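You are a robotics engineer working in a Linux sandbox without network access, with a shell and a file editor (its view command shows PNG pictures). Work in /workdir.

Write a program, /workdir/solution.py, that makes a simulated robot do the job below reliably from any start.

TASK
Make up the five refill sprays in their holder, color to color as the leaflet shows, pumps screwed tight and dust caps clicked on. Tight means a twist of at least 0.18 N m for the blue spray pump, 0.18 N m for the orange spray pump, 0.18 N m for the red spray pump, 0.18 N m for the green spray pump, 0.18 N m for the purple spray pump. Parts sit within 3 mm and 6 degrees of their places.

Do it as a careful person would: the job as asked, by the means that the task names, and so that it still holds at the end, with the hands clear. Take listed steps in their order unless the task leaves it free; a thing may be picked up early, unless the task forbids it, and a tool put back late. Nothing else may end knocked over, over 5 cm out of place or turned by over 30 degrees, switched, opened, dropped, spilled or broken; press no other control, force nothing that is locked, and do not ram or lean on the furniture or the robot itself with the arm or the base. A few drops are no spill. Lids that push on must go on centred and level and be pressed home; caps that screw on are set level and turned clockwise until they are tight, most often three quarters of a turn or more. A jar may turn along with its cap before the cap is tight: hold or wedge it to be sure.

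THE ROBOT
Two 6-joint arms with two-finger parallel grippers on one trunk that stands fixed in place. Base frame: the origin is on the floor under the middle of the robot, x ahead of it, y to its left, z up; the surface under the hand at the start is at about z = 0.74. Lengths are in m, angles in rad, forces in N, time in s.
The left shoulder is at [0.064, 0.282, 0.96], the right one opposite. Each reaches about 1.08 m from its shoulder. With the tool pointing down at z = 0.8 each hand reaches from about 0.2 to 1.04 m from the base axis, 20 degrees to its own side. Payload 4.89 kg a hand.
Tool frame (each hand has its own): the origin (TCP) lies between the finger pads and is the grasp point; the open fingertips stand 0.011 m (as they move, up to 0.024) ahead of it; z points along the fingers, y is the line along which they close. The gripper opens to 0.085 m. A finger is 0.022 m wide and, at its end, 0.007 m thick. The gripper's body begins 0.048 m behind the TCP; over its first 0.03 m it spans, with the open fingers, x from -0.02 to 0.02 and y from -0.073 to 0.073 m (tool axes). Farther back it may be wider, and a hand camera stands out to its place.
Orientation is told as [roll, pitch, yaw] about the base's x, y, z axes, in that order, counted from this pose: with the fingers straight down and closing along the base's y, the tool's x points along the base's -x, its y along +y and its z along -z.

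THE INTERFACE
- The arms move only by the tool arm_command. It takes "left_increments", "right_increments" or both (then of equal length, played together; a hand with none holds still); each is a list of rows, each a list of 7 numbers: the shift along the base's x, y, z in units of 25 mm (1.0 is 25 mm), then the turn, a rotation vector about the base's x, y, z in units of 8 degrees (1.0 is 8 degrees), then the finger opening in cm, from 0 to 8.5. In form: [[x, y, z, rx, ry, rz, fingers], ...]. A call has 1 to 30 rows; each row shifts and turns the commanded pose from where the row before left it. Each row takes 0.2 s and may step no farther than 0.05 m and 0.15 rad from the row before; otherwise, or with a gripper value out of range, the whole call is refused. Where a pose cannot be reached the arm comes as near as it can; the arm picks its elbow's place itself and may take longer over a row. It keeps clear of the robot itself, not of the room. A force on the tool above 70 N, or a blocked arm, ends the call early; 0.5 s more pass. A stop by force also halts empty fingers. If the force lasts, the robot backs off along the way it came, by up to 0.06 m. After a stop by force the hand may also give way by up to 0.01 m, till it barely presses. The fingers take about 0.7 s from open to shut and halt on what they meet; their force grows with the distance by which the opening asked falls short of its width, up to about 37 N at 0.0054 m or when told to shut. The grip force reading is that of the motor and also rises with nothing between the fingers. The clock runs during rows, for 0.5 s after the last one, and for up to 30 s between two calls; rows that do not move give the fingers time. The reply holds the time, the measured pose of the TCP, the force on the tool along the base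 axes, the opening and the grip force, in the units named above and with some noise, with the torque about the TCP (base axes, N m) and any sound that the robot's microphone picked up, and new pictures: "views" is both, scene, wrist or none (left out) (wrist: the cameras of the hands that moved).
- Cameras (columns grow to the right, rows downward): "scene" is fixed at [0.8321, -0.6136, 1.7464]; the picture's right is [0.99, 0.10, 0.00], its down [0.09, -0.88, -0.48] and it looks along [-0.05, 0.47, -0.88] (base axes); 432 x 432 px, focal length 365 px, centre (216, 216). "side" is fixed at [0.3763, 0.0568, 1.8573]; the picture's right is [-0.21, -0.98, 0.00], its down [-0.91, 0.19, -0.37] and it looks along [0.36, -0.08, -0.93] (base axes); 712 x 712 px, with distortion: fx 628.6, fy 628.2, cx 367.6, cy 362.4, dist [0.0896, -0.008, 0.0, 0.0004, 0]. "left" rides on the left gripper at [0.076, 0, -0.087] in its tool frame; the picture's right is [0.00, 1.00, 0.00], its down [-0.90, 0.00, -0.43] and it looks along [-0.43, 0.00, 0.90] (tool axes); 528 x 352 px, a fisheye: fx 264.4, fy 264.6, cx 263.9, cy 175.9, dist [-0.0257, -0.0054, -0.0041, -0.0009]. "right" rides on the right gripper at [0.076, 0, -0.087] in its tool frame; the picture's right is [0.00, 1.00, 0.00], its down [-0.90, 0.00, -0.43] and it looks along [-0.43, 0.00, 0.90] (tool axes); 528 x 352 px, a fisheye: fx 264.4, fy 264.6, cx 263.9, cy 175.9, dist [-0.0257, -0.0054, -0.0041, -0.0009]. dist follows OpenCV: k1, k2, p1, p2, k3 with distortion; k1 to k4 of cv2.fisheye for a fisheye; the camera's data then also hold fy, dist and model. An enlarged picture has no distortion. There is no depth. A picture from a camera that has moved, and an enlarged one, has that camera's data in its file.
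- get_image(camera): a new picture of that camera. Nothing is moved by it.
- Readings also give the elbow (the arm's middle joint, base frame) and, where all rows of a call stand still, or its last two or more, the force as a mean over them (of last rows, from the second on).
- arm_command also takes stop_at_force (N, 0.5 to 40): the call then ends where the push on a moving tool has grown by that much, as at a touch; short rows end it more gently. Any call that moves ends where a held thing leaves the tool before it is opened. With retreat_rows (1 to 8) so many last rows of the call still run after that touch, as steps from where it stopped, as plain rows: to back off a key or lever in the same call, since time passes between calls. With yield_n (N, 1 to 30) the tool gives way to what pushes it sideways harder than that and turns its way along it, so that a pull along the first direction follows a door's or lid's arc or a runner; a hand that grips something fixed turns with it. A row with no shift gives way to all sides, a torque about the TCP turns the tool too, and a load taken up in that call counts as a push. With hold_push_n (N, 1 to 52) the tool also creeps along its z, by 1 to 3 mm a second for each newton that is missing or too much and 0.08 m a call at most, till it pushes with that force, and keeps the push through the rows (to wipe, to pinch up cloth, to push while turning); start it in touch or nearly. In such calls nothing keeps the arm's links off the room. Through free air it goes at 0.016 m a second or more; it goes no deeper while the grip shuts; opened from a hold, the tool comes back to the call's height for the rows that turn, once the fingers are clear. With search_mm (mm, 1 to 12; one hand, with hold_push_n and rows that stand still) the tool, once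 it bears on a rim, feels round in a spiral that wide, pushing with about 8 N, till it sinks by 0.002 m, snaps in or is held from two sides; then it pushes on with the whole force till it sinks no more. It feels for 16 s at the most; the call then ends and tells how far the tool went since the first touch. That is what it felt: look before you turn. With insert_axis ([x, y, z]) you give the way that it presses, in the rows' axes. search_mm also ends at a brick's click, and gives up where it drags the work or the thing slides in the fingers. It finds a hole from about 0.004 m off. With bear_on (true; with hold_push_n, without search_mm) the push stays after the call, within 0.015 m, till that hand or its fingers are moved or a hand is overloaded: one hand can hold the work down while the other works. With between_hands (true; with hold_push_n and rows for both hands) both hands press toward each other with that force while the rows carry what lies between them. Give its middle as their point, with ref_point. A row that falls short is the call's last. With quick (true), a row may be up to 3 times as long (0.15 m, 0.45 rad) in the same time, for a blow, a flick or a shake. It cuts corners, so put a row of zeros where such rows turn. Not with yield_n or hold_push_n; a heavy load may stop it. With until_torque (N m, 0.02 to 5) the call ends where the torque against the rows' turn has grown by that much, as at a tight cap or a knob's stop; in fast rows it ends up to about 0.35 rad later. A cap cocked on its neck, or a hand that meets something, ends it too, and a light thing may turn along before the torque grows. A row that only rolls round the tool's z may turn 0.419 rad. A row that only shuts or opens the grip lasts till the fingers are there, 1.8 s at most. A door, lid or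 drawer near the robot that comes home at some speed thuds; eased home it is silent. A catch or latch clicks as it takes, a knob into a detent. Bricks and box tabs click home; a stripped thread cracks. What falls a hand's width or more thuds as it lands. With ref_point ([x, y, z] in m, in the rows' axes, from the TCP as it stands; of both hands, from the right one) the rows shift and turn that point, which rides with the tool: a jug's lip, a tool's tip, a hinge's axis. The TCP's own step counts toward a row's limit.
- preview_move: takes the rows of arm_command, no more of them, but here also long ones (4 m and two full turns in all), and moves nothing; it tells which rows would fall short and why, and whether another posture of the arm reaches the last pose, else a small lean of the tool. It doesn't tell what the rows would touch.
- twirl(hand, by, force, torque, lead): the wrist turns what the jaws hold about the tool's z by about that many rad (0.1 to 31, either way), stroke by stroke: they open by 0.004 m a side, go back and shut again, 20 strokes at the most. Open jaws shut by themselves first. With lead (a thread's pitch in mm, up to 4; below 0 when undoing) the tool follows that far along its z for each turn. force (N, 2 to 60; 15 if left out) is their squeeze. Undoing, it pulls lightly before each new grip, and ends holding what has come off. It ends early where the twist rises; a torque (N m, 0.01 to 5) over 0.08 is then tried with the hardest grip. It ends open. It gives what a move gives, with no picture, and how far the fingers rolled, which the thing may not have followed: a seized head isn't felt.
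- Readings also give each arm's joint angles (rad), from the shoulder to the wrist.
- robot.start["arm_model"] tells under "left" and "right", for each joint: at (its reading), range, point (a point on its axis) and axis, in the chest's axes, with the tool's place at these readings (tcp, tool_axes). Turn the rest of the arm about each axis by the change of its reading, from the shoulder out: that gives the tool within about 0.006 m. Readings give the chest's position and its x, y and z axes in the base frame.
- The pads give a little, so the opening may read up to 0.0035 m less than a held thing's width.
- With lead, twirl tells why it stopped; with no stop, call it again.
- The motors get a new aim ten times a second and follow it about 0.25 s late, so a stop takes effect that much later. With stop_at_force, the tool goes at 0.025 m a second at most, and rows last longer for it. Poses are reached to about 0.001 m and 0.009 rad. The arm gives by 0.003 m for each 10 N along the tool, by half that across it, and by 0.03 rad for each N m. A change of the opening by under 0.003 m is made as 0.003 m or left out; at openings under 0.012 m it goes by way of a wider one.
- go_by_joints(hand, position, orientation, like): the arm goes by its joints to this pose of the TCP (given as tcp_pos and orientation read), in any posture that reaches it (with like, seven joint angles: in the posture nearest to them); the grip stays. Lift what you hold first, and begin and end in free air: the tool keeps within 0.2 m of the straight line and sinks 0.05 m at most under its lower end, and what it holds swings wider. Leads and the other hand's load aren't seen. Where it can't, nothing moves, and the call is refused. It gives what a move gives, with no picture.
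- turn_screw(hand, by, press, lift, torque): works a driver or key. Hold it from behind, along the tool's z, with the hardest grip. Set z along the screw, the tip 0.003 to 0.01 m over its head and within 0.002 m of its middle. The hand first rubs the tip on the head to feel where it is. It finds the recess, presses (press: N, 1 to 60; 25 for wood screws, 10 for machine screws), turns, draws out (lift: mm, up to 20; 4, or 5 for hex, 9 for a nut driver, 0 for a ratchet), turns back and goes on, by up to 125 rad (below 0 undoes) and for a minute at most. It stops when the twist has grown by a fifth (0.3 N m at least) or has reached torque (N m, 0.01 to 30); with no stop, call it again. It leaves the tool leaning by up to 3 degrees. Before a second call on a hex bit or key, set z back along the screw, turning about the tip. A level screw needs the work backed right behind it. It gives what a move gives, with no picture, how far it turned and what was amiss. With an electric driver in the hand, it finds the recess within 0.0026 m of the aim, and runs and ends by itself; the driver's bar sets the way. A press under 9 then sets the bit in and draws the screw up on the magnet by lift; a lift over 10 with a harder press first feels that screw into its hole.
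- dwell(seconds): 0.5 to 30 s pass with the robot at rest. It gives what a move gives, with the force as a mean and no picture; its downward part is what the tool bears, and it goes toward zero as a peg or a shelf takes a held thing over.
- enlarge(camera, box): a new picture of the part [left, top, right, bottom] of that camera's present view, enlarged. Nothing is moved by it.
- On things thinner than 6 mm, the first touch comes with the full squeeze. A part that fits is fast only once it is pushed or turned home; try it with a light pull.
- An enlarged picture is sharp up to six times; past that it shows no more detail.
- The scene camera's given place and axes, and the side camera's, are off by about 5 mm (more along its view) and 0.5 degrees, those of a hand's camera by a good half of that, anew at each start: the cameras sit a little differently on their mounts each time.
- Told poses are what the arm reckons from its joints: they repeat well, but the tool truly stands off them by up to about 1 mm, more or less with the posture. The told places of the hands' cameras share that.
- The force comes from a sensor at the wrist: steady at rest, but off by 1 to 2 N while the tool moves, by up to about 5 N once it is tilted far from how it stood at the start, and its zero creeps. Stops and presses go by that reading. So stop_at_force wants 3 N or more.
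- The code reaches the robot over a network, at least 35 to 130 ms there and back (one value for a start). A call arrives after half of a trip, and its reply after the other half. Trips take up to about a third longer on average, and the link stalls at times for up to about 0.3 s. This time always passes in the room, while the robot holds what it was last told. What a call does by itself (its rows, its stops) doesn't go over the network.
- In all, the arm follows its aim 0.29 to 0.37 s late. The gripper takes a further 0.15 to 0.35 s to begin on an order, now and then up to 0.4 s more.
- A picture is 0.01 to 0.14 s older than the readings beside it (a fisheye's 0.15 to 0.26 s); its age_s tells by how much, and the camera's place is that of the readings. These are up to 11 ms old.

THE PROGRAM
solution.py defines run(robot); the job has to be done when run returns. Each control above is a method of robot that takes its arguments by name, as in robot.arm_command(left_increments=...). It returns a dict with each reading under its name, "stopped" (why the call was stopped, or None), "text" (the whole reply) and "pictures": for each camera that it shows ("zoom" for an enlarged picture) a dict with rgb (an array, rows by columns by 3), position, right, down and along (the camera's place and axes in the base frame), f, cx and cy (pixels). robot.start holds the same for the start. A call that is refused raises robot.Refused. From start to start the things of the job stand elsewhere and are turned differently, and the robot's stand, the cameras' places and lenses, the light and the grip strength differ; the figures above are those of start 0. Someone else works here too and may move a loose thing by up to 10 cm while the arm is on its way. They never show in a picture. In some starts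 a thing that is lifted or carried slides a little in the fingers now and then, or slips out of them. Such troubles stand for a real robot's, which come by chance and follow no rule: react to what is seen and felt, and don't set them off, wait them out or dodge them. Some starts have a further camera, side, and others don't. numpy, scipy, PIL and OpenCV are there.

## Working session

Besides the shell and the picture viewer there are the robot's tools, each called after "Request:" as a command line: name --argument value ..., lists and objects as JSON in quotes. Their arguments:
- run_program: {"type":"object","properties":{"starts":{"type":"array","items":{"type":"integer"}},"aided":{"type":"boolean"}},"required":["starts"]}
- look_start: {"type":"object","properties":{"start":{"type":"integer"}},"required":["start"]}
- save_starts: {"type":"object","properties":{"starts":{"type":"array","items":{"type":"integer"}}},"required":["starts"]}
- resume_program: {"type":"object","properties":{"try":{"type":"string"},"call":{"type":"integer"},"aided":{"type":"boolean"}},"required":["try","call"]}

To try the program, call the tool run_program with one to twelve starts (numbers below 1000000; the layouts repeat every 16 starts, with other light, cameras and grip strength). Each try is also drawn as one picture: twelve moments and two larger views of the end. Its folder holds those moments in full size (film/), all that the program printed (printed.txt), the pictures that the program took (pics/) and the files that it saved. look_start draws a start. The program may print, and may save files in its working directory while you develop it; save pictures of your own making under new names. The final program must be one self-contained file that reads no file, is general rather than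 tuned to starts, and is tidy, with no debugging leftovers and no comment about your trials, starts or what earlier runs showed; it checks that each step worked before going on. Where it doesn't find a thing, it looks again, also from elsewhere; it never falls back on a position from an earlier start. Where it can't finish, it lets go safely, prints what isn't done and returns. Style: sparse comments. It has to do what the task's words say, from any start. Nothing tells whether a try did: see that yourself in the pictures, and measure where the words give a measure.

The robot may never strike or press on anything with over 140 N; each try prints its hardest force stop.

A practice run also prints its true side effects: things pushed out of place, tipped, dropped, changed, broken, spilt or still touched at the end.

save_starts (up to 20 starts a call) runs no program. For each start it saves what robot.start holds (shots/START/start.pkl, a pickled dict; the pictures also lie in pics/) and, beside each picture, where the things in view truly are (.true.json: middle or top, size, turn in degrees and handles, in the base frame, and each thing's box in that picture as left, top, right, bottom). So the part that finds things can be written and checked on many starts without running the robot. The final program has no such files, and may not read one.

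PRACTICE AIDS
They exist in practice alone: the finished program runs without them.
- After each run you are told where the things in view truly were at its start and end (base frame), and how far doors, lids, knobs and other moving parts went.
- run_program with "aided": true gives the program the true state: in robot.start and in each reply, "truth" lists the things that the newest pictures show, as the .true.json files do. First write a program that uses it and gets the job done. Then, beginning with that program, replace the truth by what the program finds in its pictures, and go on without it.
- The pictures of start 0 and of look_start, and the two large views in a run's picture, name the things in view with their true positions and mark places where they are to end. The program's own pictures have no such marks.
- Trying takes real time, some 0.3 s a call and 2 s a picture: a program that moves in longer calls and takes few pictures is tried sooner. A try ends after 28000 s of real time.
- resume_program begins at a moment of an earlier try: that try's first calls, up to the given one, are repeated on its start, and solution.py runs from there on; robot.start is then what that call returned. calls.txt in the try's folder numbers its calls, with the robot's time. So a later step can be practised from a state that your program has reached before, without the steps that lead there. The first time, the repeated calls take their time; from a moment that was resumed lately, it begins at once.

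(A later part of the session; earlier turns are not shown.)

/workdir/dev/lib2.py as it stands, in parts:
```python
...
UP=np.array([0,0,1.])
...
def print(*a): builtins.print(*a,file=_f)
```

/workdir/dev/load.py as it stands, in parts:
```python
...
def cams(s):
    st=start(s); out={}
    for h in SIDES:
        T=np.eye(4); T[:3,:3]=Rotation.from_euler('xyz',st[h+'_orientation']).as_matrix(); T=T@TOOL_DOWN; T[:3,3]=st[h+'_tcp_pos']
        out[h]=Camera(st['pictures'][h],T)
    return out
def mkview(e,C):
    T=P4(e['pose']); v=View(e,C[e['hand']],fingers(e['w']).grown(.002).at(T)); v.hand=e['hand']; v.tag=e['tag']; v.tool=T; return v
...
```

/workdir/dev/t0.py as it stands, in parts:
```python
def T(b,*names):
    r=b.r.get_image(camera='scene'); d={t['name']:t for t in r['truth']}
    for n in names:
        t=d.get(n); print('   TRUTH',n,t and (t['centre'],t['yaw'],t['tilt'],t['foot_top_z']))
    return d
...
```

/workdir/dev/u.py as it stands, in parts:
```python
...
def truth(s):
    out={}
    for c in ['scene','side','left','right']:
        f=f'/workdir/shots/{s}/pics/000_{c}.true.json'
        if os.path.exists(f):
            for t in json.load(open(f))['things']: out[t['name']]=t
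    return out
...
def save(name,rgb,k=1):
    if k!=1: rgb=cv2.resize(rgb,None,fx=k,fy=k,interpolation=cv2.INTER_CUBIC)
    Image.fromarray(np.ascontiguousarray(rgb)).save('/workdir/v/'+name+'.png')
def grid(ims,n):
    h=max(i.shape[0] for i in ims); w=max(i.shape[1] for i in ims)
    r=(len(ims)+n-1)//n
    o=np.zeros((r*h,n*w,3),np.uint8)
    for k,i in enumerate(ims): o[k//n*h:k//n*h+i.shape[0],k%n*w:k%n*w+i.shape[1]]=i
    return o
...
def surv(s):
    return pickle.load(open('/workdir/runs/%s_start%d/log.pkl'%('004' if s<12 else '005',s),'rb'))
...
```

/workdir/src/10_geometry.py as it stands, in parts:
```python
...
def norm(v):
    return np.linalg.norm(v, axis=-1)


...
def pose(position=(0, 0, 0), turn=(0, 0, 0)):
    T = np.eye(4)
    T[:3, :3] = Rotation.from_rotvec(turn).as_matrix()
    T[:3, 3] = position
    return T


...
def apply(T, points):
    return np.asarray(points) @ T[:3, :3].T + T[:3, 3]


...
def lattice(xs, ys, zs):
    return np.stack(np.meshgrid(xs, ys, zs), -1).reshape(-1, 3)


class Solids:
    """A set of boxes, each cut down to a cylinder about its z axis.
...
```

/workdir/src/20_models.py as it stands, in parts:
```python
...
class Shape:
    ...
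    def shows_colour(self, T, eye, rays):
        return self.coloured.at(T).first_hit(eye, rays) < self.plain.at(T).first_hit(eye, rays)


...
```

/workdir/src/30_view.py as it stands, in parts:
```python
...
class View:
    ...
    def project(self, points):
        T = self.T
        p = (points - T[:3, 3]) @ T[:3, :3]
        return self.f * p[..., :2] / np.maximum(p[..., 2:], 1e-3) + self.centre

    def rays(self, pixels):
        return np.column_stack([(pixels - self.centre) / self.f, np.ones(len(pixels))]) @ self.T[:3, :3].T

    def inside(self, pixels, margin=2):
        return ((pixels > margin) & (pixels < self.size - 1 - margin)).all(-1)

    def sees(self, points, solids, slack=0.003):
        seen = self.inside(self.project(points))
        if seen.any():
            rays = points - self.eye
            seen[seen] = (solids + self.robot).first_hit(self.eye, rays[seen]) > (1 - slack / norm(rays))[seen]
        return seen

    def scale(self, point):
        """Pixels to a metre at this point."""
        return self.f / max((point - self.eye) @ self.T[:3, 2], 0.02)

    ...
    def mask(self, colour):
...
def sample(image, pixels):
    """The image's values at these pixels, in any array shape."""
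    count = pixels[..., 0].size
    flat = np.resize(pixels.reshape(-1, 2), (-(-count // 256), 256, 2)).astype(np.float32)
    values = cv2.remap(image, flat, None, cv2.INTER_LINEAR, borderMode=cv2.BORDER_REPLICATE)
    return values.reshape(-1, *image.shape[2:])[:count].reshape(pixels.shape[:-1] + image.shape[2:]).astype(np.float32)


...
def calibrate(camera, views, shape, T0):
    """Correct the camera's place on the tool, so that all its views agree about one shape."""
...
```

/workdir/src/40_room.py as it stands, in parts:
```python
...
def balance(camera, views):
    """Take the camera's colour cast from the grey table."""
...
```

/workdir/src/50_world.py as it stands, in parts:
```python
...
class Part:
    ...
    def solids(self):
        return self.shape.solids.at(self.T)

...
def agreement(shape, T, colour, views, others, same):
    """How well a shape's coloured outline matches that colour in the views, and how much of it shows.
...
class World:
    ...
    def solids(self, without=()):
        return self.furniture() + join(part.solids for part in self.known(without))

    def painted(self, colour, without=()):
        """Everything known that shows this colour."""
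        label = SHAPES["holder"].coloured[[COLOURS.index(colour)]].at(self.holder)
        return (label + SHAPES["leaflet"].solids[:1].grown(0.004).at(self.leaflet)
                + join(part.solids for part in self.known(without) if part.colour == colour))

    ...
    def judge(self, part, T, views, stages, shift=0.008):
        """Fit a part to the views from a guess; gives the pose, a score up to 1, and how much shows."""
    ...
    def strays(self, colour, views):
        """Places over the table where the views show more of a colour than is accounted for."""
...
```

```bash
cd /workdir; cat src/40_room.py src/50_world.py; cat dev/load.py dev/r3.py
```

```text
# ---------------------------------------------------------------- finding the room

def seen_values(views, points, image):
    """What each view's image shows at the points; nan where it does not see them."""
    values = []
    for view in views:
        pixels = view.project(points)
        values.append(np.where(view.inside(pixels) & (sample(view.clear, pixels) > 200),
                               sample(image(view), pixels), np.nan))
    return np.array(values)


def mean_seen(values, axis=0):
    return np.nansum(values, axis) / (np.isfinite(values).sum(axis) + 0.01)


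def balance(camera, views):
    """Take the camera's colour cast from the grey table."""
    points = lattice(np.arange(0.45, 0.7, 0.01), np.arange(-0.45, 0.45, 0.01), TABLE)
    grey = np.array([np.nanmedian(seen_values(views, points, lambda view: view.smooth[..., i].copy()))
                     for i in range(3)])
    camera.gains = 128 / grey
    for view in views:
        view.masks = None


def contrast(views, points, across):
    """The mean step in shade across edges at these points; nan where no view sees them."""
    steps = np.abs(seen_values(views, points + across, View.shade) - seen_values(views, points - across, View.shade))
    return np.where(np.isnan(steps).all(0), np.nan, mean_seen(np.minimum(steps, 0.2)))


class Plan:
    """What the views show at one height, as a picture from above."""

    def __init__(self, views, z, image):
        xs, ys = np.arange(0.25, 1.35, 0.003), np.arange(-0.9, 0.9, 0.003)
        self.places = lattice(xs, ys, z)
        self.values = cv2.GaussianBlur(np.float32(mean_seen(seen_values(views, self.places, image)))
                                       .reshape(len(ys), -1), (0, 0), 1.0)

    def at(self, points):
        return sample(self.values, (points[..., :2] - self.places[0, :2]) / 0.003)


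def best_poses(score, places, yaws, count):
    """The best places and turns by a score, no two alike."""
    turns = [pose(turn=yaw * UP) for yaw in np.radians(yaws)]
    scores, found = np.array([score(places, T) for T in turns]), []
    for _ in range(count):
        turn, place = np.unravel_index(scores.argmax(), scores.shape)
        found.append(shifted(turns[turn], places[place]))
        scores[max(turn - 2, 0):turn + 3, norm(places - places[place]) < 0.015] = -np.inf
    return found


def best_fit(kind, guesses, views, colour=None):
    return max((fit(SHAPES[kind], T, views, Solids(), (0.01, 0.007, 0.004, 0.003, 0.002),
                    (0.01, 0.01, 0.0005, 0.0005, 0.0005, 0.05), colour) for T in guesses), key=lambda found: found[1])


def find_holder(views):
    """Look for the row of five coloured labels."""
    plans = {colour: Plan(views, HOLDER_TOP, lambda view: view.mask(colour)) for colour in COLOURS}

    def score(places, T):
        total = 0
        for colour, plan in plans.items():
            spots = LABELS[colour] - LABELS["red"] + np.outer((-0.02, 0.02, -0.034, 0.034), X)
            share = plan.at(places[:, None] + apply(T, spots)) / 255
            total += np.sqrt(share[:, :2]).sum(1) - share[:, 2:].sum(1)
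        return total

    reddest = plans["red"].places[np.argsort(-plans["red"].values.ravel())[:1500]]
    guesses = best_poses(score, reddest, np.arange(0, 360, 1.5), 3)
    return best_fit("holder", [T @ pose(-LABELS["red"]) for T in guesses], views, "any")


def find_trays(views, table):
    """Look for a light rectangle with a rack on each half of the table."""
    shape, plan = SHAPES["tray"], Plan(views, TABLE + 0.008, View.shade)
    rim = rectangle(pose(), 0.139, 0.11, 0.025)
    out = np.cross(rim[:, 1], UP)

    def score(places, T):
        inner, outer = (plan.at(places[:, None] + apply(T, rim[:, 0] + d * out)) for d in (-0.01, 0.008))
        return np.clip(inner - outer, -0.15, 0.15).mean(1)

    found = []
    for side in (1, -1):
        places = lattice(np.arange(table[0, 0] + 0.2, table[1, 0] - 0.12, 0.008),
                         table[:, 1].mean() + side * np.arange(0.12, 0.55, 0.008), TABLE)
        guesses = best_poses(score, places, np.arange(-90, 90, 3), 2)
        T, support = best_fit("tray", [T @ pose(turn=half * UP) for T in guesses for half in (0, np.pi)], views)
        row = min(SOCKET_ROWS, key=lambda row: plan.at(apply(T, row)).mean())
        found.append((T, join(drum(0.012, 0, z + 0.002, x, y) for x, y, z in row), support))
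    return found


def find_leaflet(views, table):
    edges = SHAPES["leaflet"].edges[::2]
    across = 0.005 * np.cross(edges[:, 1], edges[:, 2])

    def score(places, T):
        steps = contrast(views, places[:, None] + apply(T, edges[:, 0]), apply(T, across))
        return np.nansum(steps, 1) / (np.isfinite(steps).sum(1) + 4)

    places = lattice(table[1, 0] - np.arange(0.15, 0.33, 0.008), table[:, 1].mean() + np.arange(-0.2, 0.2, 0.01), TABLE)
    return best_fit("leaflet", best_poses(score, places, np.arange(-15, 16, 3), 8), views)


def find_table(views):
    """The table's near right corner and its far left one."""
    def edge(axis, choices, span):
        points = choices[:, None, None] * axis + span[:, None] * (X + Y - axis) + TABLE * UP
        steps = contrast(views, points, 0.005 * axis)
        steps = np.where(np.isnan(steps), 0.5 * mean_seen(steps, 1)[:, None], steps)
        return choices[(np.percentile(steps, 35, axis=1) + 0.1 * steps.mean(1)).argmax()]

    front = edge(X, np.arange(0.2, 0.55, 0.003), np.arange(-0.45, 0.45, 0.02))
    right, left = (edge(Y, side * np.arange(0.45, 0.95, 0.003), front + np.arange(0.1, 0.7, 0.02)) for side in (-1, 1))
    ends = np.arange(0.03, 0.33, 0.02)
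    back = edge(X, front + np.arange(0.7, 0.9, 0.003), np.concatenate([right + ends, left - ends]))
    return np.array([[front, right], [back, left]])


# ---------------------------------------------------------------- finding the parts

class Part:
    def __init__(self, colour, kind):
        self.colour, self.kind, self.shape = colour, kind, SHAPES[kind]
        self.T = None
        self.seated = False
        self.done = False
        self.failures = 0

    def __str__(self):
        return f"{self.colour} {self.kind}"

    @property
    def solids(self):
        return self.shape.solids.at(self.T)

    @property
    def middle(self):
        """The middle of the coloured piece."""
        return apply(self.T, self.shape.middle)


def agreement(shape, T, colour, views, others, same):
    """How well a shape's coloured outline matches that colour in the views, and how much of it shows.

    Others may hide it; same are the known things of its colour.
    """
    both = either = shown = 0.0
    corners = apply(T, shape.corners)
    for view in views:
        low, high = (pick(view.project(corners), 0) for pick in (np.min, np.max))
        pixels = lattice(*np.linspace(low, high, 24).T, 0)[:, :2]
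        rays, eye = view.rays(pixels), view.eye
        own = shape.coloured.at(T).first_hit(eye, rays)
        plain = shape.plain.at(T).first_hit(eye, rays)
        halo = shape.solids.grown(0.005).at(T).first_hit(eye, rays)
        hidden = (others + view.robot).first_hit(eye, rays)
        open_ = view.inside(pixels) & (hidden > np.where(np.isfinite(own), own, halo))
        expected = open_ & (own < plain)
        around = open_ & ~expected & np.isinf(same.grown(0.002).first_hit(eye, rays))
        found = sample(view.mask(colour), pixels) / 255
        size = (own < plain).sum() + 1
        both += found[expected].sum() / size
        either += (expected.sum() + found[around].sum()) / size
        shown += expected.sum() / size
    return both / (either + 0.02), shown


def resting_poses(kind):
    """The ways a part can rest: its turn, and the height of its coloured middle over the ground."""
    middle = SHAPES[kind].middle[2]
    half, radius = {"bottle": (0.049, 0.021), "pod": (0.0185, 0.0098), "pump": (0.053, 0.0155), "cap": (0.014, 0.0135)}[kind]
    yaws = np.radians((0, 30, 60) if kind == "bottle" else (0,))
    foot = -0.007 if kind == "pump" else half
    return ([(frame(0 * UP, UP, level(a)), foot + middle) for a in yaws]
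            + [(frame(0 * UP, -UP, level(a)), half - middle) for a in yaws]
            + [(frame(0 * UP, level(a), UP), radius) for a in np.radians(np.arange(0, 360, 30))])


class World:
    def __init__(self):
        self.parts = {(colour, kind): Part(colour, kind) for kind in KINDS for colour in COLOURS}
        self.table = self.holder = self.leaflet = None
        self.trays = []

    def known(self, without=()):
        return [part for part in self.parts.values() if part.T is not None and part not in without]

    def ground(self):
        """What things can rest on."""
        return (box((0, -2, 0), (2, 2, TABLE)) + SHAPES["holder"].plain.at(self.holder)
                + join(SHAPES["tray"].solids.at(T) for T, _ in self.trays))

    def furniture(self):
        return (self.ground() + join(sockets.at(T) for T, sockets in self.trays)
                + SHAPES["leaflet"].solids.at(self.leaflet))

    def solids(self, without=()):
        return self.furniture() + join(part.solids for part in self.known(without))

    def painted(self, colour, without=()):
        """Everything known that shows this colour."""
        label = SHAPES["holder"].coloured[[COLOURS.index(colour)]].at(self.holder)
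        return (label + SHAPES["leaflet"].solids[:1].grown(0.004).at(self.leaflet)
                + join(part.solids for part in self.known(without) if part.colour == colour))

    def height_under(self, point):
        return point[2] - min(self.ground().first_hit(point, -UP[None])[0], point[2] - TABLE)

    def judge(self, part, T, views, stages, shift=0.008):
        """Fit a part to the views from a guess; gives the pose, a score up to 1, and how much shows."""
        views = [view for view in views if view.inside(view.project(apply(T, part.shape.middle)), -20)]
        others = self.solids([part]).grown(-0.0005)
        lying = abs(T[2, 2]) < 0.7
        lean = 0.15 if lying else 0.03
        T, support = fit(part.shape, T, views, others, stages, (shift, shift, shift / 2, lean, lean, 0.4), part.colour)
        match, shown = agreement(part.shape, T, part.colour, views, others, self.painted(part.colour, [part]))
        sunk = self.ground().gaps(apply(T, part.shape.body)).min()
        return T, match * (0.65 + 0.35 * support) + 30 * min(sunk + 0.005, 0), shown

    def strays(self, colour, views):
        """Places over the table where the views show more of a colour than is accounted for."""
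        painted, extra = self.painted(colour).grown(0.003), []
        for view in views:
            mask = view.mask(colour)[::2, ::2].copy()
            if len(rows):
                rays = view.rays(2.0 * np.column_stack([columns, rows]))
                mask[rows, columns] = 255 * np.isinf((painted + view.robot).first_hit(view.eye, rays))
            extra.append(cv2.morphologyEx(mask, cv2.MORPH_OPEN, np.ones((2, 2))))
        solids, heights, seeds = self.solids(), TABLE + np.arange(0.012, 0.16, 0.003), []
        soft = [cv2.GaussianBlur(mask, (0, 0), view.f / 150) for view, mask in zip(views, extra)]
        for view, mask in zip(views, extra):
            _, _, stats, centres = cv2.connectedComponentsWithStats(mask)
            for area, centre in zip(stats[1:, 4], centres[1:]):
                ray = view.rays(2 * centre[None])[0]
                points = view.eye + np.outer((heights - view.eye[2]) / min(ray[2], -0.1), ray)
                area = area * (2 / view.scale(points[0])) ** 2
                inside = ((points[:, :2] > self.table[0]) & (points[:, :2] < self.table[1])).all(1)
                if area < 6e-5 or ray[2] > -0.1 or not inside.any():
                    continue
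                votes = np.where(inside, -2 * (heights - TABLE), -9)
                for other, image in zip(views, soft):
                    if other is not view and other.inside(other.project(points)).any():
                        votes += other.sees(points, solids) * (sample(image, other.project(points) / 2) / 255 - 0.3)
                if votes.max() > -0.35:
                    seeds.append((votes.max() + 1000 * min(area, 5e-4), points[votes.argmax()]))
        kept = []
        for _, point in sorted(seeds, key=lambda seed: -seed[0]):
            if all(norm(point - other) > 0.016 for other in kept):
                kept.append(point)
        return kept[:8]

    def guesses(self, part, point, views):
        """Scored poses of a part that would account for the colour seen at a point."""
        views = [view for view in views if view.inside(view.project(point), -20)]
        views = sorted(views, key=lambda view: -view.scale(point) * (1 + view.sees(point[None], Solids())[0]))[:5]
        others, same = self.solids([part]), self.painted(part.colour, [part])
        ground, rough = self.height_under(point + 0.004 * UP), []
        for turn, height in resting_poses(part.kind):
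            z = ground + height if abs(ground + height - point[2]) < 0.014 else point[2]
            T = shifted(turn, [point[0], point[1], z] - apply(turn, part.shape.middle))
            match = agreement(part.shape, T, part.colour, views[:3], others, same)[0]
            rough.append((match + 0.08 * (turn[2, 2] > 0.9), T))
        rough.sort(key=lambda guess: -guess[0])
        found = []
        for match, T in rough[:4 if part.kind == "pump" else 2]:
            if match > 0.25:
                T, score, shown = self.judge(part, T, views, (0.012, 0.008, 0.005, 0.003, 0.002))
                if shown > 0.45:
                    found.append((score - 0.04 * (part.kind != "pump" and T[2, 2] < 0.9), part, T))
        return found

    def discover(self, views):
        """Find the parts whose places are not known; the surest first, since they hide others."""
        for least in (0.72, 0.6, 0.45):
            for colour in COLOURS:
                lost = [part for part in self.parts.values() if part.colour == colour and part.T is None]
                found = [guess for point in (self.strays(colour, views) if lost else ())
                         for part in lost for guess in self.guesses(part, point, views)]
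                for score, part, T in sorted(found, key=lambda guess: -guess[0]):
                    taken = join(other.solids for other in self.known())
                    if score > least and part.T is None and taken.gaps(apply(T, part.shape.body)).min(initial=1) > -0.005:
                        part.T, part.score = T, score
import glob,sys
sys.path.insert(0,'/workdir/dev')
from u import *
for _f in sorted(glob.glob('/workdir/src/*.py')): exec(compile(open(_f).read(),_f,'exec'))
def P4(pr):
    T=np.eye(4); T[:3,3]=pr[0]; T[:3,:3]=pr[1]; return T
def cams(s):
    st=start(s); out={}
    for h in SIDES:
        T=np.eye(4); T[:3,:3]=Rotation.from_euler('xyz',st[h+'_orientation']).as_matrix(); T=T@TOOL_DOWN; T[:3,3]=st[h+'_tcp_pos']
        out[h]=Camera(st['pictures'][h],T)
    return out
def mkview(e,C):
    T=P4(e['pose']); v=View(e,C[e['hand']],fingers(e['w']).grown(.002).at(T)); v.hand=e['hand']; v.tag=e['tag']; v.tool=T; return v
def overlay(view,items,k=1,others=Solids()):
    im=cv2.resize(view.rgb,None,fx=k,fy=k,interpolation=cv2.INTER_CUBIC)
    for shape,T in items:
        idx,px,n=visible_edges(view,shape,T,others)
        for p in px:
            q=(p+.5)*k-.5
            cv2.circle(im,(int(round(q[0]*8)),int(round(q[1]*8))),8,(255,255,0),-1,cv2.LINE_AA,3)
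    return im
def wire(im,view,S,k=1,col=(255,0,255)):
    for T,sz in zip(S.T,S.size):
        if sz[3]<1:
            a=np.linspace(0,2*np.pi,17); ring=np.stack([np.clip(np.cos(a)*sz[3],-sz[0],sz[0]),np.clip(np.sin(a)*sz[3],-sz[1],sz[1]),0*a],1)
        else: ring=np.array([[-1,-1,0],[1,-1,0],[1,1,0],[-1,1,0],[-1,-1,0]])*sz[:3]
        W=[apply(T,ring+s*sz[2]*UP) for s in(-1,1)]
        if min(((w-view.eye)@view.T[:3,2]).min() for w in W)<.01: continue
        A,B=[np.clip(((view.project(w)+.5)*k-.5),-9e3,9e3).round().astype(np.int32) for w in W]
        cv2.polylines(im,[A,B],False,col,1)
        for i in range(0,len(A)-1,max(1,len(A)//4)): cv2.line(im,tuple(map(int,A[i])),tuple(map(int,B[i])),col,1)
    return im
from load import *
import time,multiprocessing as mp
NAME=dict(bottle='refill bottle',pod='refill pod',pump='spray pump',cap='dust cap')
def one(s):
    t0=time.time()
    C=cams(s); L=surv(s); tr=truth(s)
    V=[mkview(e,C) for e in L if e['tag']=='survey']
    for h in SIDES: balance(C[h],[v for v in V if v.hand==h])
    W=World(); H,q=find_holder(V)
    for h in SIDES: W.holder,q2=calibrate(C[h],[mkview(e,C) for e in L if e['tag']=='holder' and e['hand']==h],SHAPES['holder'],H)
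    W.table=find_table(V); T=find_trays(V,W.table); W.trays=[t[:2] for t in T]; W.leaflet,lq=find_leaflet(V,W.table); t1=time.time()
    W.discover(V)
    o='%d H%.2f %.2f tab%s '%(s,q,q2,W.table.round(3).ravel())+' '.join('T%s %.0f %d %.2f'%(t[0][:2,3].round(3),np.degrees(heading(t[0][:3,0])),len(t[1]),t[2]) for t in T)+' L%s %.0f %.2f'%(W.leaflet[:2,3].round(3),np.degrees(heading(W.leaflet[:3,0])),lq)+' %.0fs %.0fs\n    '%(t1-t0,time.time()-t1)
    for p in W.parts.values():
        t=tr.get(p.colour+' '+NAME[p.kind])
        if p.T is None: o+='MISSING %s %s; '%(p,t and t['centre']); continue
        e=norm(p.T[:3,3]-t['centre'])*1e3 if t else 0; dt=abs(np.degrees(tilt(p.T[:3,2]))-t['tilt']) if t else 0
        if e>5 or dt>12 or p.score<.62 or (p.kind!='pump' and p.T[2,2]<.98): o+='%s %.2f e%.0f dt%.0f tilt%.0f; '%(p,p.score,e,dt,np.degrees(tilt(p.T[:3,2])))
    pickle.dump(dict(table=W.table,holder=W.holder,leaflet=W.leaflet,trays=[(a,b.T,b.size) for a,b in W.trays],parts={k:p.T for k,p in W.parts.items()}),open('/workdir/dev/w%d.pkl'%s,'wb'))
    return o
if __name__=='__main__':
    with mp.Pool(2) as P:
        for o in P.imap(one,eval(sys.argv[1])): print(o,flush=True)
```

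```bash
cd /workdir; cat dev/u.py dev/dims.py | head -120; cat dev/lib2.py; cat dev/t0.py | head -80; cat dev/sh.py
```

```text
import json, pickle, numpy as np, cv2, glob, os
from PIL import Image
def truth(s):
    out={}
    for c in ['scene','side','left','right']:
        f=f'/workdir/shots/{s}/pics/000_{c}.true.json'
        if os.path.exists(f):
            for t in json.load(open(f))['things']: out[t['name']]=t
    return out
def start(s): return pickle.load(open(f'/workdir/shots/{s}/start.pkl','rb'))
def save(name,rgb,k=1):
    if k!=1: rgb=cv2.resize(rgb,None,fx=k,fy=k,interpolation=cv2.INTER_CUBIC)
    Image.fromarray(np.ascontiguousarray(rgb)).save('/workdir/v/'+name+'.png')
def grid(ims,n):
    h=max(i.shape[0] for i in ims); w=max(i.shape[1] for i in ims)
    r=(len(ims)+n-1)//n
    o=np.zeros((r*h,n*w,3),np.uint8)
    for k,i in enumerate(ims): o[k//n*h:k//n*h+i.shape[0],k%n*w:k%n*w+i.shape[1]]=i
    return o
def ld(f): return np.array(Image.open(f).convert('RGB'))
def surv(s):
    return pickle.load(open('/workdir/runs/%s_start%d/log.pkl'%('004' if s<12 else '005',s),'rb'))
def proj(c,P):
    d=np.asarray(P,float)-c['position']; x,y,z=d@c['right'],d@c['down'],d@c['along']
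    return np.stack([c['cx']+c['f']*x/z,c['cy']+c['f']*y/z],-1)
def ortho(c,o,ex,ey,n,m,res):
    i,j=np.meshgrid(np.arange(m)-m/2,np.arange(n)-n/2)
    P=np.array(o)+res*(i[...,None]*np.array(ex)+j[...,None]*np.array(ey))
    u=(proj(c,P)-.5).astype(np.float32)
    return cv2.remap(c['rgb'],u[...,0],u[...,1],cv2.INTER_LINEAR)
def ruled(im,res,step=.01):
    im=im.copy(); n,m=im.shape[:2]
    for k in range(-100,101):
        x=int(round(m/2+k*step/res)); y=int(round(n/2+k*step/res))
        L=14 if k%5==0 else 6
        if 0<=x<m:
            im[:L,x]=(255,255,0); im[-L:,x]=(255,255,0)
            if k%5==0: cv2.putText(im,'%d'%round(k*step*1000),(x-10,26),0,.4,(255,255,0))
        if 0<=y<n:
            im[y,:L]=(255,255,0); im[y,-L:]=(255,255,0)
            if k%5==0: cv2.putText(im,'%d'%round(k*step*1000),(16,y+4),0,.4,(255,255,0))
    return im
from load import *
def fitdims(kind,sets,keys,reaches,fixed=None):
    # sets: list of dict(views,T,prior(6),cam(optional))
    for reach in reaches:
        sh=MAKE[kind](D); E=[]
        for k in keys:
            d=dict(D); d[k]+=1e-6; e=MAKE[kind](d).edges
            E.append((e[:,0]-sh.edges[:,0])/1e-6 if len(e)==len(sh.edges) else 0*sh.edges[:,0])
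        E=np.array(E); H=np.eye(len(keys))/.002**2; g=np.zeros(len(keys)); allr=[]
        for S in sets:
            pairs=[(v,*match_edges(v,sh,S['T'],Solids(),reach)) for v in S['views']]
            cam=S.get('cam'); e0=cam.error.copy() if cam else None; n=12 if cam else 6
            def res(x):
                T=pose(turn=x[3:6])@S['T']; T[:3,3]=S['T'][:3,3]+x[:3]
                if cam: cam.error=e0@pose(x[6:9],x[9:12])
                P=sh.edges[:,0]+np.tensordot(x[n:],E,1)
                return np.concatenate([((v.project(apply(T,P[i]))-f)*nn).sum(1)/sc for v,i,nn,f,_,sc in pairs]),T
            x=np.zeros(n+len(keys)); r=res(x)[0]; J=np.stack([(res(1e-6*e)[0]-r)/1e-6 for e in np.eye(len(x))],1)
            wd=.35*reach; w=np.concatenate([p[4] for p in pairs])/(1+(r/wd)**2)**2/wd**2
            A=(J.T*w)@J; A[:n,:n]+=np.diag(np.array(S['prior'],float)**-2); b=(J.T*w)@r
            K=np.linalg.solve(A[:n,:n],np.column_stack([A[:n,n:],b[:n]]))
            H+=A[n:,n:]-A[n:,:n]@K[:,:-1]; g+=b[n:]-A[n:,:n]@K[:,-1]; S['K']=K; S['res']=res; S['n']=n; allr.append(r); res(x)
            S['apply']=(e0,cam)
        d=-np.linalg.solve(H,g)
        for S in sets:
            x=-(S['K'][:,-1]+S['K'][:,:-1]@d); T=pose(turn=x[3:6])@S['T']; T[:3,3]=S['T'][:3,3]+x[:3]; S['T']=T
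            e0,cam=S['apply']
            if cam: cam.error=e0@pose(x[6:9],x[9:12])
        for k,v in zip(keys,d): D[k]+=v
    r=np.concatenate(allr); print(kind,'med',np.round(np.median(np.abs(r))*1e3,3),{k:round(D[k]*1e3,2) for k in keys})
    SHAPES[kind]=MAKE[kind](D)
def calibrated(s):
    C=cams(s); L=surv(s); t=truth(s)['bottle holder']; T0=pose((*t['centre'][:2],.78),np.radians(t['yaw'])*UP); out={}
    for h in SIDES:
        V=[mkview(e,C) for e in L if e['tag']=='holder' and e['hand']==h]
        out[h]=V,calibrate(C[h],V,SHAPES['holder'],T0)[0]
    return C,out
if __name__=='__main__':
    sets=[]
    for s in range(0,16,2):
        C,o=calibrated(s)
        for h in SIDES: sets.append(dict(views=o[h][0],T=o[h][1],cam=C[h],prior=[.01,.01,.002,.003,.003,.05]+[.003]*3+[.005]*3))
    fitdims('holder',sets,['h_x','h_y','k_y','k_h','t_y','t_z','t_w','t_h'],[.0012]*4+[.0008]*4)
    sh=SHAPES['holder']; G={}
    for S in sets:
        for v in S['views']:
            i,n,f,w,sc=match_edges(v,sh,S['T'],Solids(),.0012); r=((v.project(apply(S['T'],sh.edges[i,0]))-f)*n).sum(1)/sc; P=sh.edges[i,0]
            g=np.where((np.abs(P[:,1])>.043)|(np.abs(P[:,0])>.17),'out',np.where(P[:,1]<-.018,'lab','poc'))
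            for k in set(g): G.setdefault(k,[]).extend(np.abs(r[g==k]))
    print({k:np.round(np.percentile(v,[50,75,90])*1e3,2) for k,v in G.items()})
    v=sets[2]['views'][3]; T=sets[2]['T']; c=dict(position=v.eye,right=v.T[:3,0],down=v.T[:3,1],along=v.T[:3,2],f=v.f,cx=v.centre[0]+.5,cy=v.centre[1]+.5,rgb=v.rgb)
    ims=[]
    for v in (sets[2]['views'][1],sets[2]['views'][3]):
        c=dict(position=v.eye,right=v.T[:3,0],down=v.T[:3,1],along=v.T[:3,2],f=v.f,cx=v.centre[0]+.5,cy=v.centre[1]+.5,rgb=v.rgb)
        ims.append(ruled(ortho(c,T[:3,3],T[:3,0],-T[:3,1],660,560,.00015),.00015,.005))
    save('a',grid(ims,2))
import numpy as np, pickle, cv2
from scipy.spatial.transform import Rotation as Rot
R0=np.diag([-1.,1,-1])
UP=np.array([0,0,1.])
def rot(o): return Rot.from_euler('xyz',o).as_matrix()@R0
def Rz(a): return Rot.from_rotvec([0,0,a]).as_matrix()
def Rv(v): return Rot.from_rotvec(v).as_matrix()
def unit(v): v=np.asarray(v,float); return v/np.linalg.norm(v,axis=-1,keepdims=True)
def project(c,P):
    d=np.asarray(P,float)-c['position']; x,y,z=d@c['right'],d@c['down'],d@c['along']
    if c.get('model')=='fisheye':
        r=np.hypot(x,y)+1e-12; th=np.arctan2(r,z); k=c['dist']
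        s=th*(1+k[0]*th**2+k[1]*th**4+k[2]*th**6+k[3]*th**8)/r
    else: s=1/z
    return np.stack([c['cx']+c['f']*x*s,c['cy']+c.get('fy',c['f'])*y*s],-1)
SIDE={'left':1,'right':-1}
def wrist(h,p,z):
    s=SIDE[h]; w=p-.2421*z-[.06,.42*s,.96]
    phi=np.arctan2(w[1],w[0])+s*np.arcsin(.134/np.hypot(w[0],w[1]))
    r=np.array([np.cos(phi),np.sin(phi),0]); l=np.array([-r[1],r[0],0])
    return w,phi,r,l,unit(np.cross(z,l))
def ik(h,p,R):
    z=R[:,2]; w,phi,r,l,a=wrist(h,p,z); w1=w-.1*a; rad=w1@r
    c3=(rad**2+w1[2]**2-.425**2-.392**2)/(2*.425*.392)
    q3=np.arccos(np.clip(c3,-1,1)); q2=np.arctan2(rad,w1[2])-np.arctan2(.392*np.sin(q3),.425+.392*np.cos(q3))
    return np.array([phi,q2,q3,q2+q3+np.arctan2(a[2],a@r),np.arccos(z@l),np.arctan2(-R[:,0]@np.cross(a,z),-R[:,0]@a)])
def frame(h,p,z,roll):
    a=wrist(h,p,z)[4]; x=-np.cos(roll)*a-np.sin(roll)*np.cross(a,z)
    return np.stack([x,np.cross(z,x),z],1)
class B:
    def __init__(s,robot):
        s.r=robot; s.last=robot.start; s.g={h:robot.start[h+'_grip_width'] for h in('left','right')}
        s.log=[]; s.mount={}
        for h in s.g:
            c=robot.start.get('pictures',{}).get(h) or robot.get_image(camera=h)['pictures'][h]; p,R=s.pose(h)
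            s.mount[h]=dict(c,position=R.T@(c['position']-p),right=R.T@c['right'],down=R.T@c['down'],along=R.T@c['along'])
    def pose(s,h): return np.array(s.last[h+'_tcp_pos']),rot(s.last[h+'_orientation'])
    def cam(s,h):
        p,R=s.pose(h); m=s.mount[h]
        return dict(m,position=p+R@m['position'],right=R@m['right'],down=R@m['down'],along=R@m['along'])
    def show(s,h,tag=''):
        print(tag,h[0],s.last[h+'_tcp_pos'],'F',s.last[h+'_force'],'M',s.last[h+'_moment'],'w',s.last[h+'_grip_width'],s.last[h+'_finger_force'],*[(k,v) for k,v in s.last.items() if not k.startswith(('left','right','chest')) and k not in('t','text','truth','pictures') and v is not None])
    def move(s,h,p=None,R=None,g=None,step=.045,n=None,still=2,**k):
        p0,Ra=s.pose(h)
        p=p0 if p is None else np.array(p,float); R=Ra if R is None else R
        if g is not None: s.g[h]=g
        r0,r1=ik(h,p0,Ra)[5],ik(h,p,R)[5]
        n=n or int(max(1,np.ceil(np.linalg.norm(p-p0)/step)))
        while True:
            P=[p0+(p-p0)*t for t in np.linspace(0,1,n+1)]
            Rs=[frame(h,q,unit(Ra[:,2]*(1-t)+R[:,2]*t),r0+(r1-r0)*t) for q,t in zip(P,np.linspace(0,1,n+1))]
            W=[Rot.from_matrix(b@a.T).as_rotvec() for a,b in zip(Rs,Rs[1:])]
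            if max(np.linalg.norm(w) for w in W)<.145: break
            n+=1
        gg=min(8.5,s.g[h]*100)
        rows=[[float(x) for x in list((p-p0)/n/.025)+list(np.degrees(w)/8)+[gg]] for w in W]+[[0]*6+[gg]]*still
        while rows:
            s.last=s.r.arm_command(**{h+'_increments':rows[:30]},**k); rows=rows[30:]
            if s.last['stopped']: break
        q,Q=s.pose(h)
        
        if k or np.linalg.norm(q-p)>.002 or g is not None: s.show(h,'err %s'%np.round((q-p)*1000,1))
        return s.last
    def box(s,h,box,tag=''):
        try: z=s.r.enlarge(camera=h,box=box)['pictures']['zoom']
        except s.r.Refused as e: print('refused',box,e); return
        s.log.append(dict(z,tag=tag,hand=h,pose=s.pose(h),box=box,w=s.last[h+'_grip_width'],q=s.last[h+'_joint angles'])); return z
    def zoom(s,h,P,rad,tag=''):
        c=s.cam(h); u=project(c,P); r=c['f']*rad/np.linalg.norm(np.array(P)-c['position'])
        return s.box(h,[int(max(0,u[0]-r)),int(max(0,u[1]-r)),int(min(528,u[0]+r)),int(min(352,u[1]+r))],tag)
    def pic(s,h,tag=''):
        z=s.r.get_image(camera=h)['pictures'][h]
        s.log.append(dict(z,tag=tag,hand=h,pose=s.pose(h))); return z
    def dump(s,name='log.pkl'): pickle.dump(s.log,open(name,'wb'))
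import builtins
_f=open('dbg.txt','w',buffering=1)
def print(*a): builtins.print(*a,file=_f)
def T(b,*names):
    r=b.r.get_image(camera='scene'); d={t['name']:t for t in r['truth']}
    for n in names:
        t=d.get(n); print('   TRUTH',n,t and (t['centre'],t['yaw'],t['tilt'],t['foot_top_z']))
    return d
def down(yaw): return Rz(yaw)@R0
xy=lambda p,z:np.array([p[0],p[1],z])
names=['bottle holder','orange refill bottle','orange refill pod','orange spray pump','orange dust cap']
def observer(b): b.move('right',[.70,-.16,.93],frame('right',np.array([.70,-.16,.93]),unit([0.1,.85,-.5]),1.3))
import sys,re
from u import *
r=sys.argv[1]; d='/workdir/runs/'+r
L=[e for e in pickle.load(open(d+'/log.pkl','rb')) if 'rgb' in e]
sel=eval(sys.argv[2]) if len(sys.argv)>2 else range(len(L)); n=int(sys.argv[3]) if len(sys.argv)>3 else 4; px=int(sys.argv[4]) if len(sys.argv)>4 else 352
ims=[]
for i in sel:
    e=L[i]; im=cv2.resize(e['rgb'],(px,px*e['rgb'].shape[0]//e['rgb'].shape[1]),interpolation=cv2.INTER_AREA); cv2.putText(im,'%d %s'%(i,e['tag']),(4,14),0,.5,(255,255,0)); ims.append(im)
save('a',grid(ims,n))
```

View /workdir/start0/pics/000_scene.png

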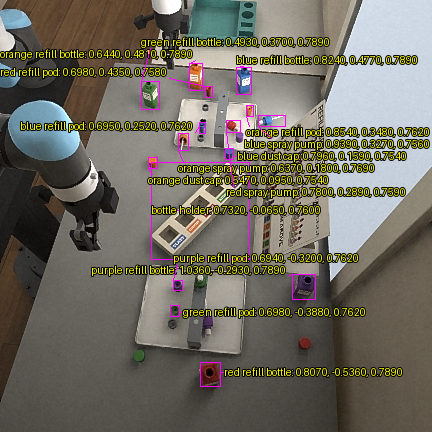

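```bash
cd /workdir/dev; export OMP_NUM_THREADS=1 OPENBLAS_NUM_THREADS=1
cat > r4.py <<'E'
from load import *
import time
NAME=dict(bottle='refill bottle',pod='refill pod',pump='spray pump',cap='dust cap')
def world(s):
    C=cams(s); L=surv(s)
    V=[mkview(e,C) for e in L if e['tag']=='survey']
    for h in SIDES: balance(C[h],[v for v in V if v.hand==h])
    d=pickle.load(open('/workdir/dev/w%d.pkl'%s,'rb'))
    W=World(); 
    for h in SIDES: W.holder,q2=calibrate(C[h],[mkview(e,C) for e in L if e['tag']=='holder' and e['hand']==h],SHAPES['holder'],d['holder'])
    W.table=d['table']; W.leaflet=d['leaflet']; W.trays=[(a,Solids(b,c)) for a,b,c in d['trays']]
    return W,V,C
if __name__=='__main__':
    s=int(sys.argv[1]); W,V,C=world(s); tr=truth(s)
    save('a',grid([v.rgb for v in V],4),.75)
    for c in COLOURS:
        t=tr.get(c+' refill bottle')
        if not t: continue
        p=W.parts[c,'bottle']; T=pose(t['centre'],np.radians(t['yaw'])*UP)
        pts=W.strays(c,V); 
        print(c,t['centre'],'seeds',[np.round((q-t['centre'])*1e3) for q in pts if norm(q-t['centre'])<.07],len(pts))
        vs=[v for v in V if v.inside(v.project(T[:3,3]))]
        print('   true agreement',agreement(p.shape,T,c,vs,W.solids(),W.painted(c)),len(vs), 'judge',W.judge(p,T,vs,(0.012, 0.008, 0.005, 0.003, 0.002))[1:])
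E
python r4.py 1
```

```text
blue [0.841, 0.145, 0.789] seeds [array([  4.,   8., -37.]), array([7., 8., 5.]), array([ -2., -17., -37.])] 6
   true agreement (np.float64(0.7047180391625506), np.float64(3.052705261365209)) 5 judge (np.float64(0.6722561379780697), np.float64(3.090091926643049))
orange [0.698, 0.553, 0.789] seeds [array([ 2.,  2., 26.]), array([  8.,  -9., -37.])] 8
   true agreement (np.float64(0.826542763574949), np.float64(2.9783609621884555)) 3 judge (np.float64(0.7977363781554173), np.float64(2.9782808436129637))
red [0.642, -0.328, 0.793] seeds [array([ 1.,  4., 22.]), array([ 8., -5., -5.])] 5
   true agreement (np.float64(0.7662919812765457), np.float64(3.7028530084974607)) 4 judge (np.float64(0.6974391713689765), np.float64(3.6728342849911133))
green [0.978, 0.428, 0.789] seeds [array([27.,  2., 11.]), array([-12.,   7., -31.]), array([-9.,  5., 44.]), array([ 15.,  20., -28.])] 8
   true agreement (np.float64(0.7440064773684766), np.float64(3.324165782506833)) 5 judge (np.float64(0.7055968163319969), np.float64(3.2953658864675814))
purple [0.959, -0.212, 0.789] seeds [array([21., -6.,  8.]), array([ 9.,  4., 23.]), array([ -4.,   2., -37.]), array([-7.,  8., 20.]), array([-28.,  -6.,  44.])] 8
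   true agreement (np.float64(0.7521437671030541), np.float64(4.04388309169571)) 6 judge (np.float64(0.6801593699784366), np.float64(4.108071589144563))
```

View /workdir/v/a.png

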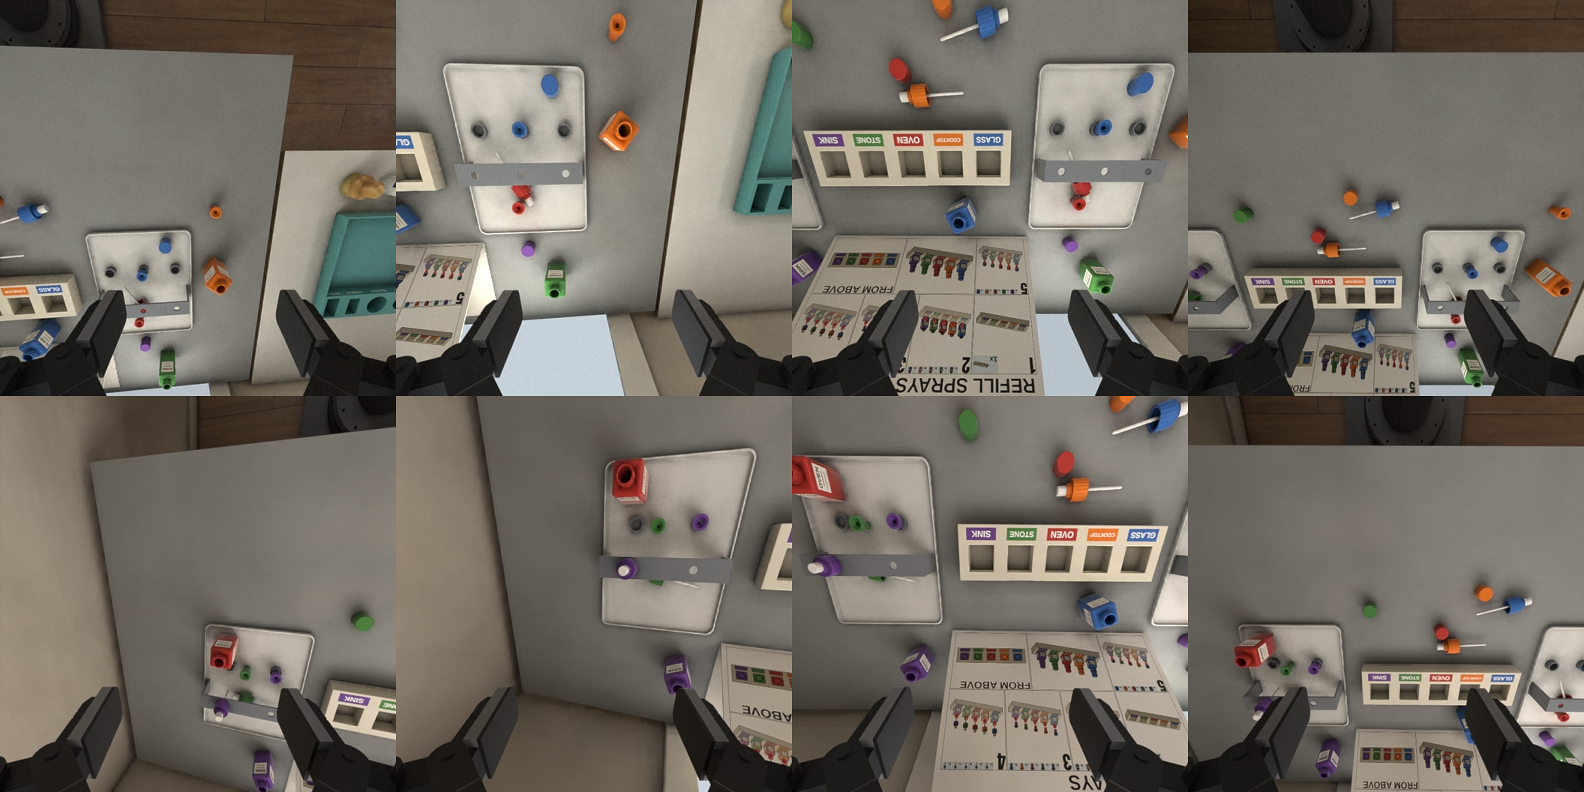

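```bash
cd /workdir/dev; export OMP_NUM_THREADS=1 OPENBLAS_NUM_THREADS=1
cat > r5.py <<'E'
from r4 import *
s=int(sys.argv[1]); W,V,C=world(s); tr=truth(s); ims=[]
d=pickle.load(open('/workdir/dev/w%d.pkl'%s,'rb'))
for c in COLOURS:
  for k in ('bottle','pump'):
    t=tr.get(c+' '+NAME[k]); p=W.parts[c,k]
    if k=='bottle': T=pose(t['centre'],np.radians(t['yaw'])*UP)
    else: T=d['parts'][c,k]
    if T is None: continue
    vs=[v for v in V if v.sees(apply(T,p.shape.middle)[None],Solids())[0]]
    vs=sorted(vs,key=lambda v:-v.scale(T[:3,3]))[:2]
    for v in vs:
        u=v.project(T[:3,3]); r=.065*v.scale(T[:3,3])
        px=lattice(np.linspace(u[0]-r,u[0]+r,180),np.linspace(u[1]-r,u[1]+r,180),0)[:,:2]
        rgb=sample(v.rgb,px).reshape(180,180,3).astype(np.uint8)
        e=p.shape.shows_colour(T,v.eye,v.rays(px)).reshape(180,180); m=sample(v.mask(c),px).reshape(180,180)
        ims+= [rgb,np.dstack([e*255,m,m]).astype(np.uint8)]
save('a',grid(ims,8))
E
python r5.py 1
python - <<'E'
import sys; sys.path.insert(0,'/workdir/dev')
from u import *
for s in range(16):
    tr=truth(s); print(s,[(n.split()[0][:2],round(t['tilt']),t['centre'][2]) for n,t in tr.items() if 'pump' in n],[ (n,t['tilt']) for n,t in tr.items() if ('pod' in n or 'cap' in n or 'refill bottle' in n) and t['tilt']>3])
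E
```

```text
0 [('bl', 90, 0.756), ('or', 111, 0.769), ('re', 90, 0.759)] []
1 [('bl', 90, 0.756), ('or', 90, 0.756), ('re', 90, 0.759)] []
2 [('bl', 90, 0.755), ('or', 90, 0.756), ('re', 0, 0.805)] []
3 [('bl', 91, 0.76), ('or', 90, 0.756), ('re', 0, 0.805)] []
4 [('bl', 90, 0.755), ('or', 1, 0.805), ('re', 90, 0.76)] []
5 [('bl', 86, 0.754), ('or', 93, 0.767), ('re', 90, 0.759)] []
6 [('bl', 90, 0.756), ('or', 90, 0.759), ('re', 0, 0.805)] []
7 [('bl', 90, 0.756), ('or', 90, 0.755), ('re', 90, 0.759)] []
8 [('bl', 86, 0.754), ('or', 90, 0.756), ('re', 0, 0.805)] []
9 [('bl', 90, 0.756), ('or', 90, 0.756), ('re', 90, 0.76)] []
10 [('bl', 90, 0.76), ('or', 90, 0.755), ('re', 0, 0.805)] []
11 [('bl', 90, 0.759), ('or', 90, 0.756), ('re', 90, 0.759)] []
12 [('bl', 90, 0.755), ('or', 90, 0.755), ('re', 90, 0.759)] []
13 [('bl', 111, 0.765), ('or', 90, 0.756), ('re', 90, 0.76)] []
14 [('bl', 90, 0.76), ('or', 90, 0.755), ('re', 90, 0.76)] []
15 [('bl', 90, 0.756), ('or', 90, 0.756), ('re', 0, 0.805)] []
```

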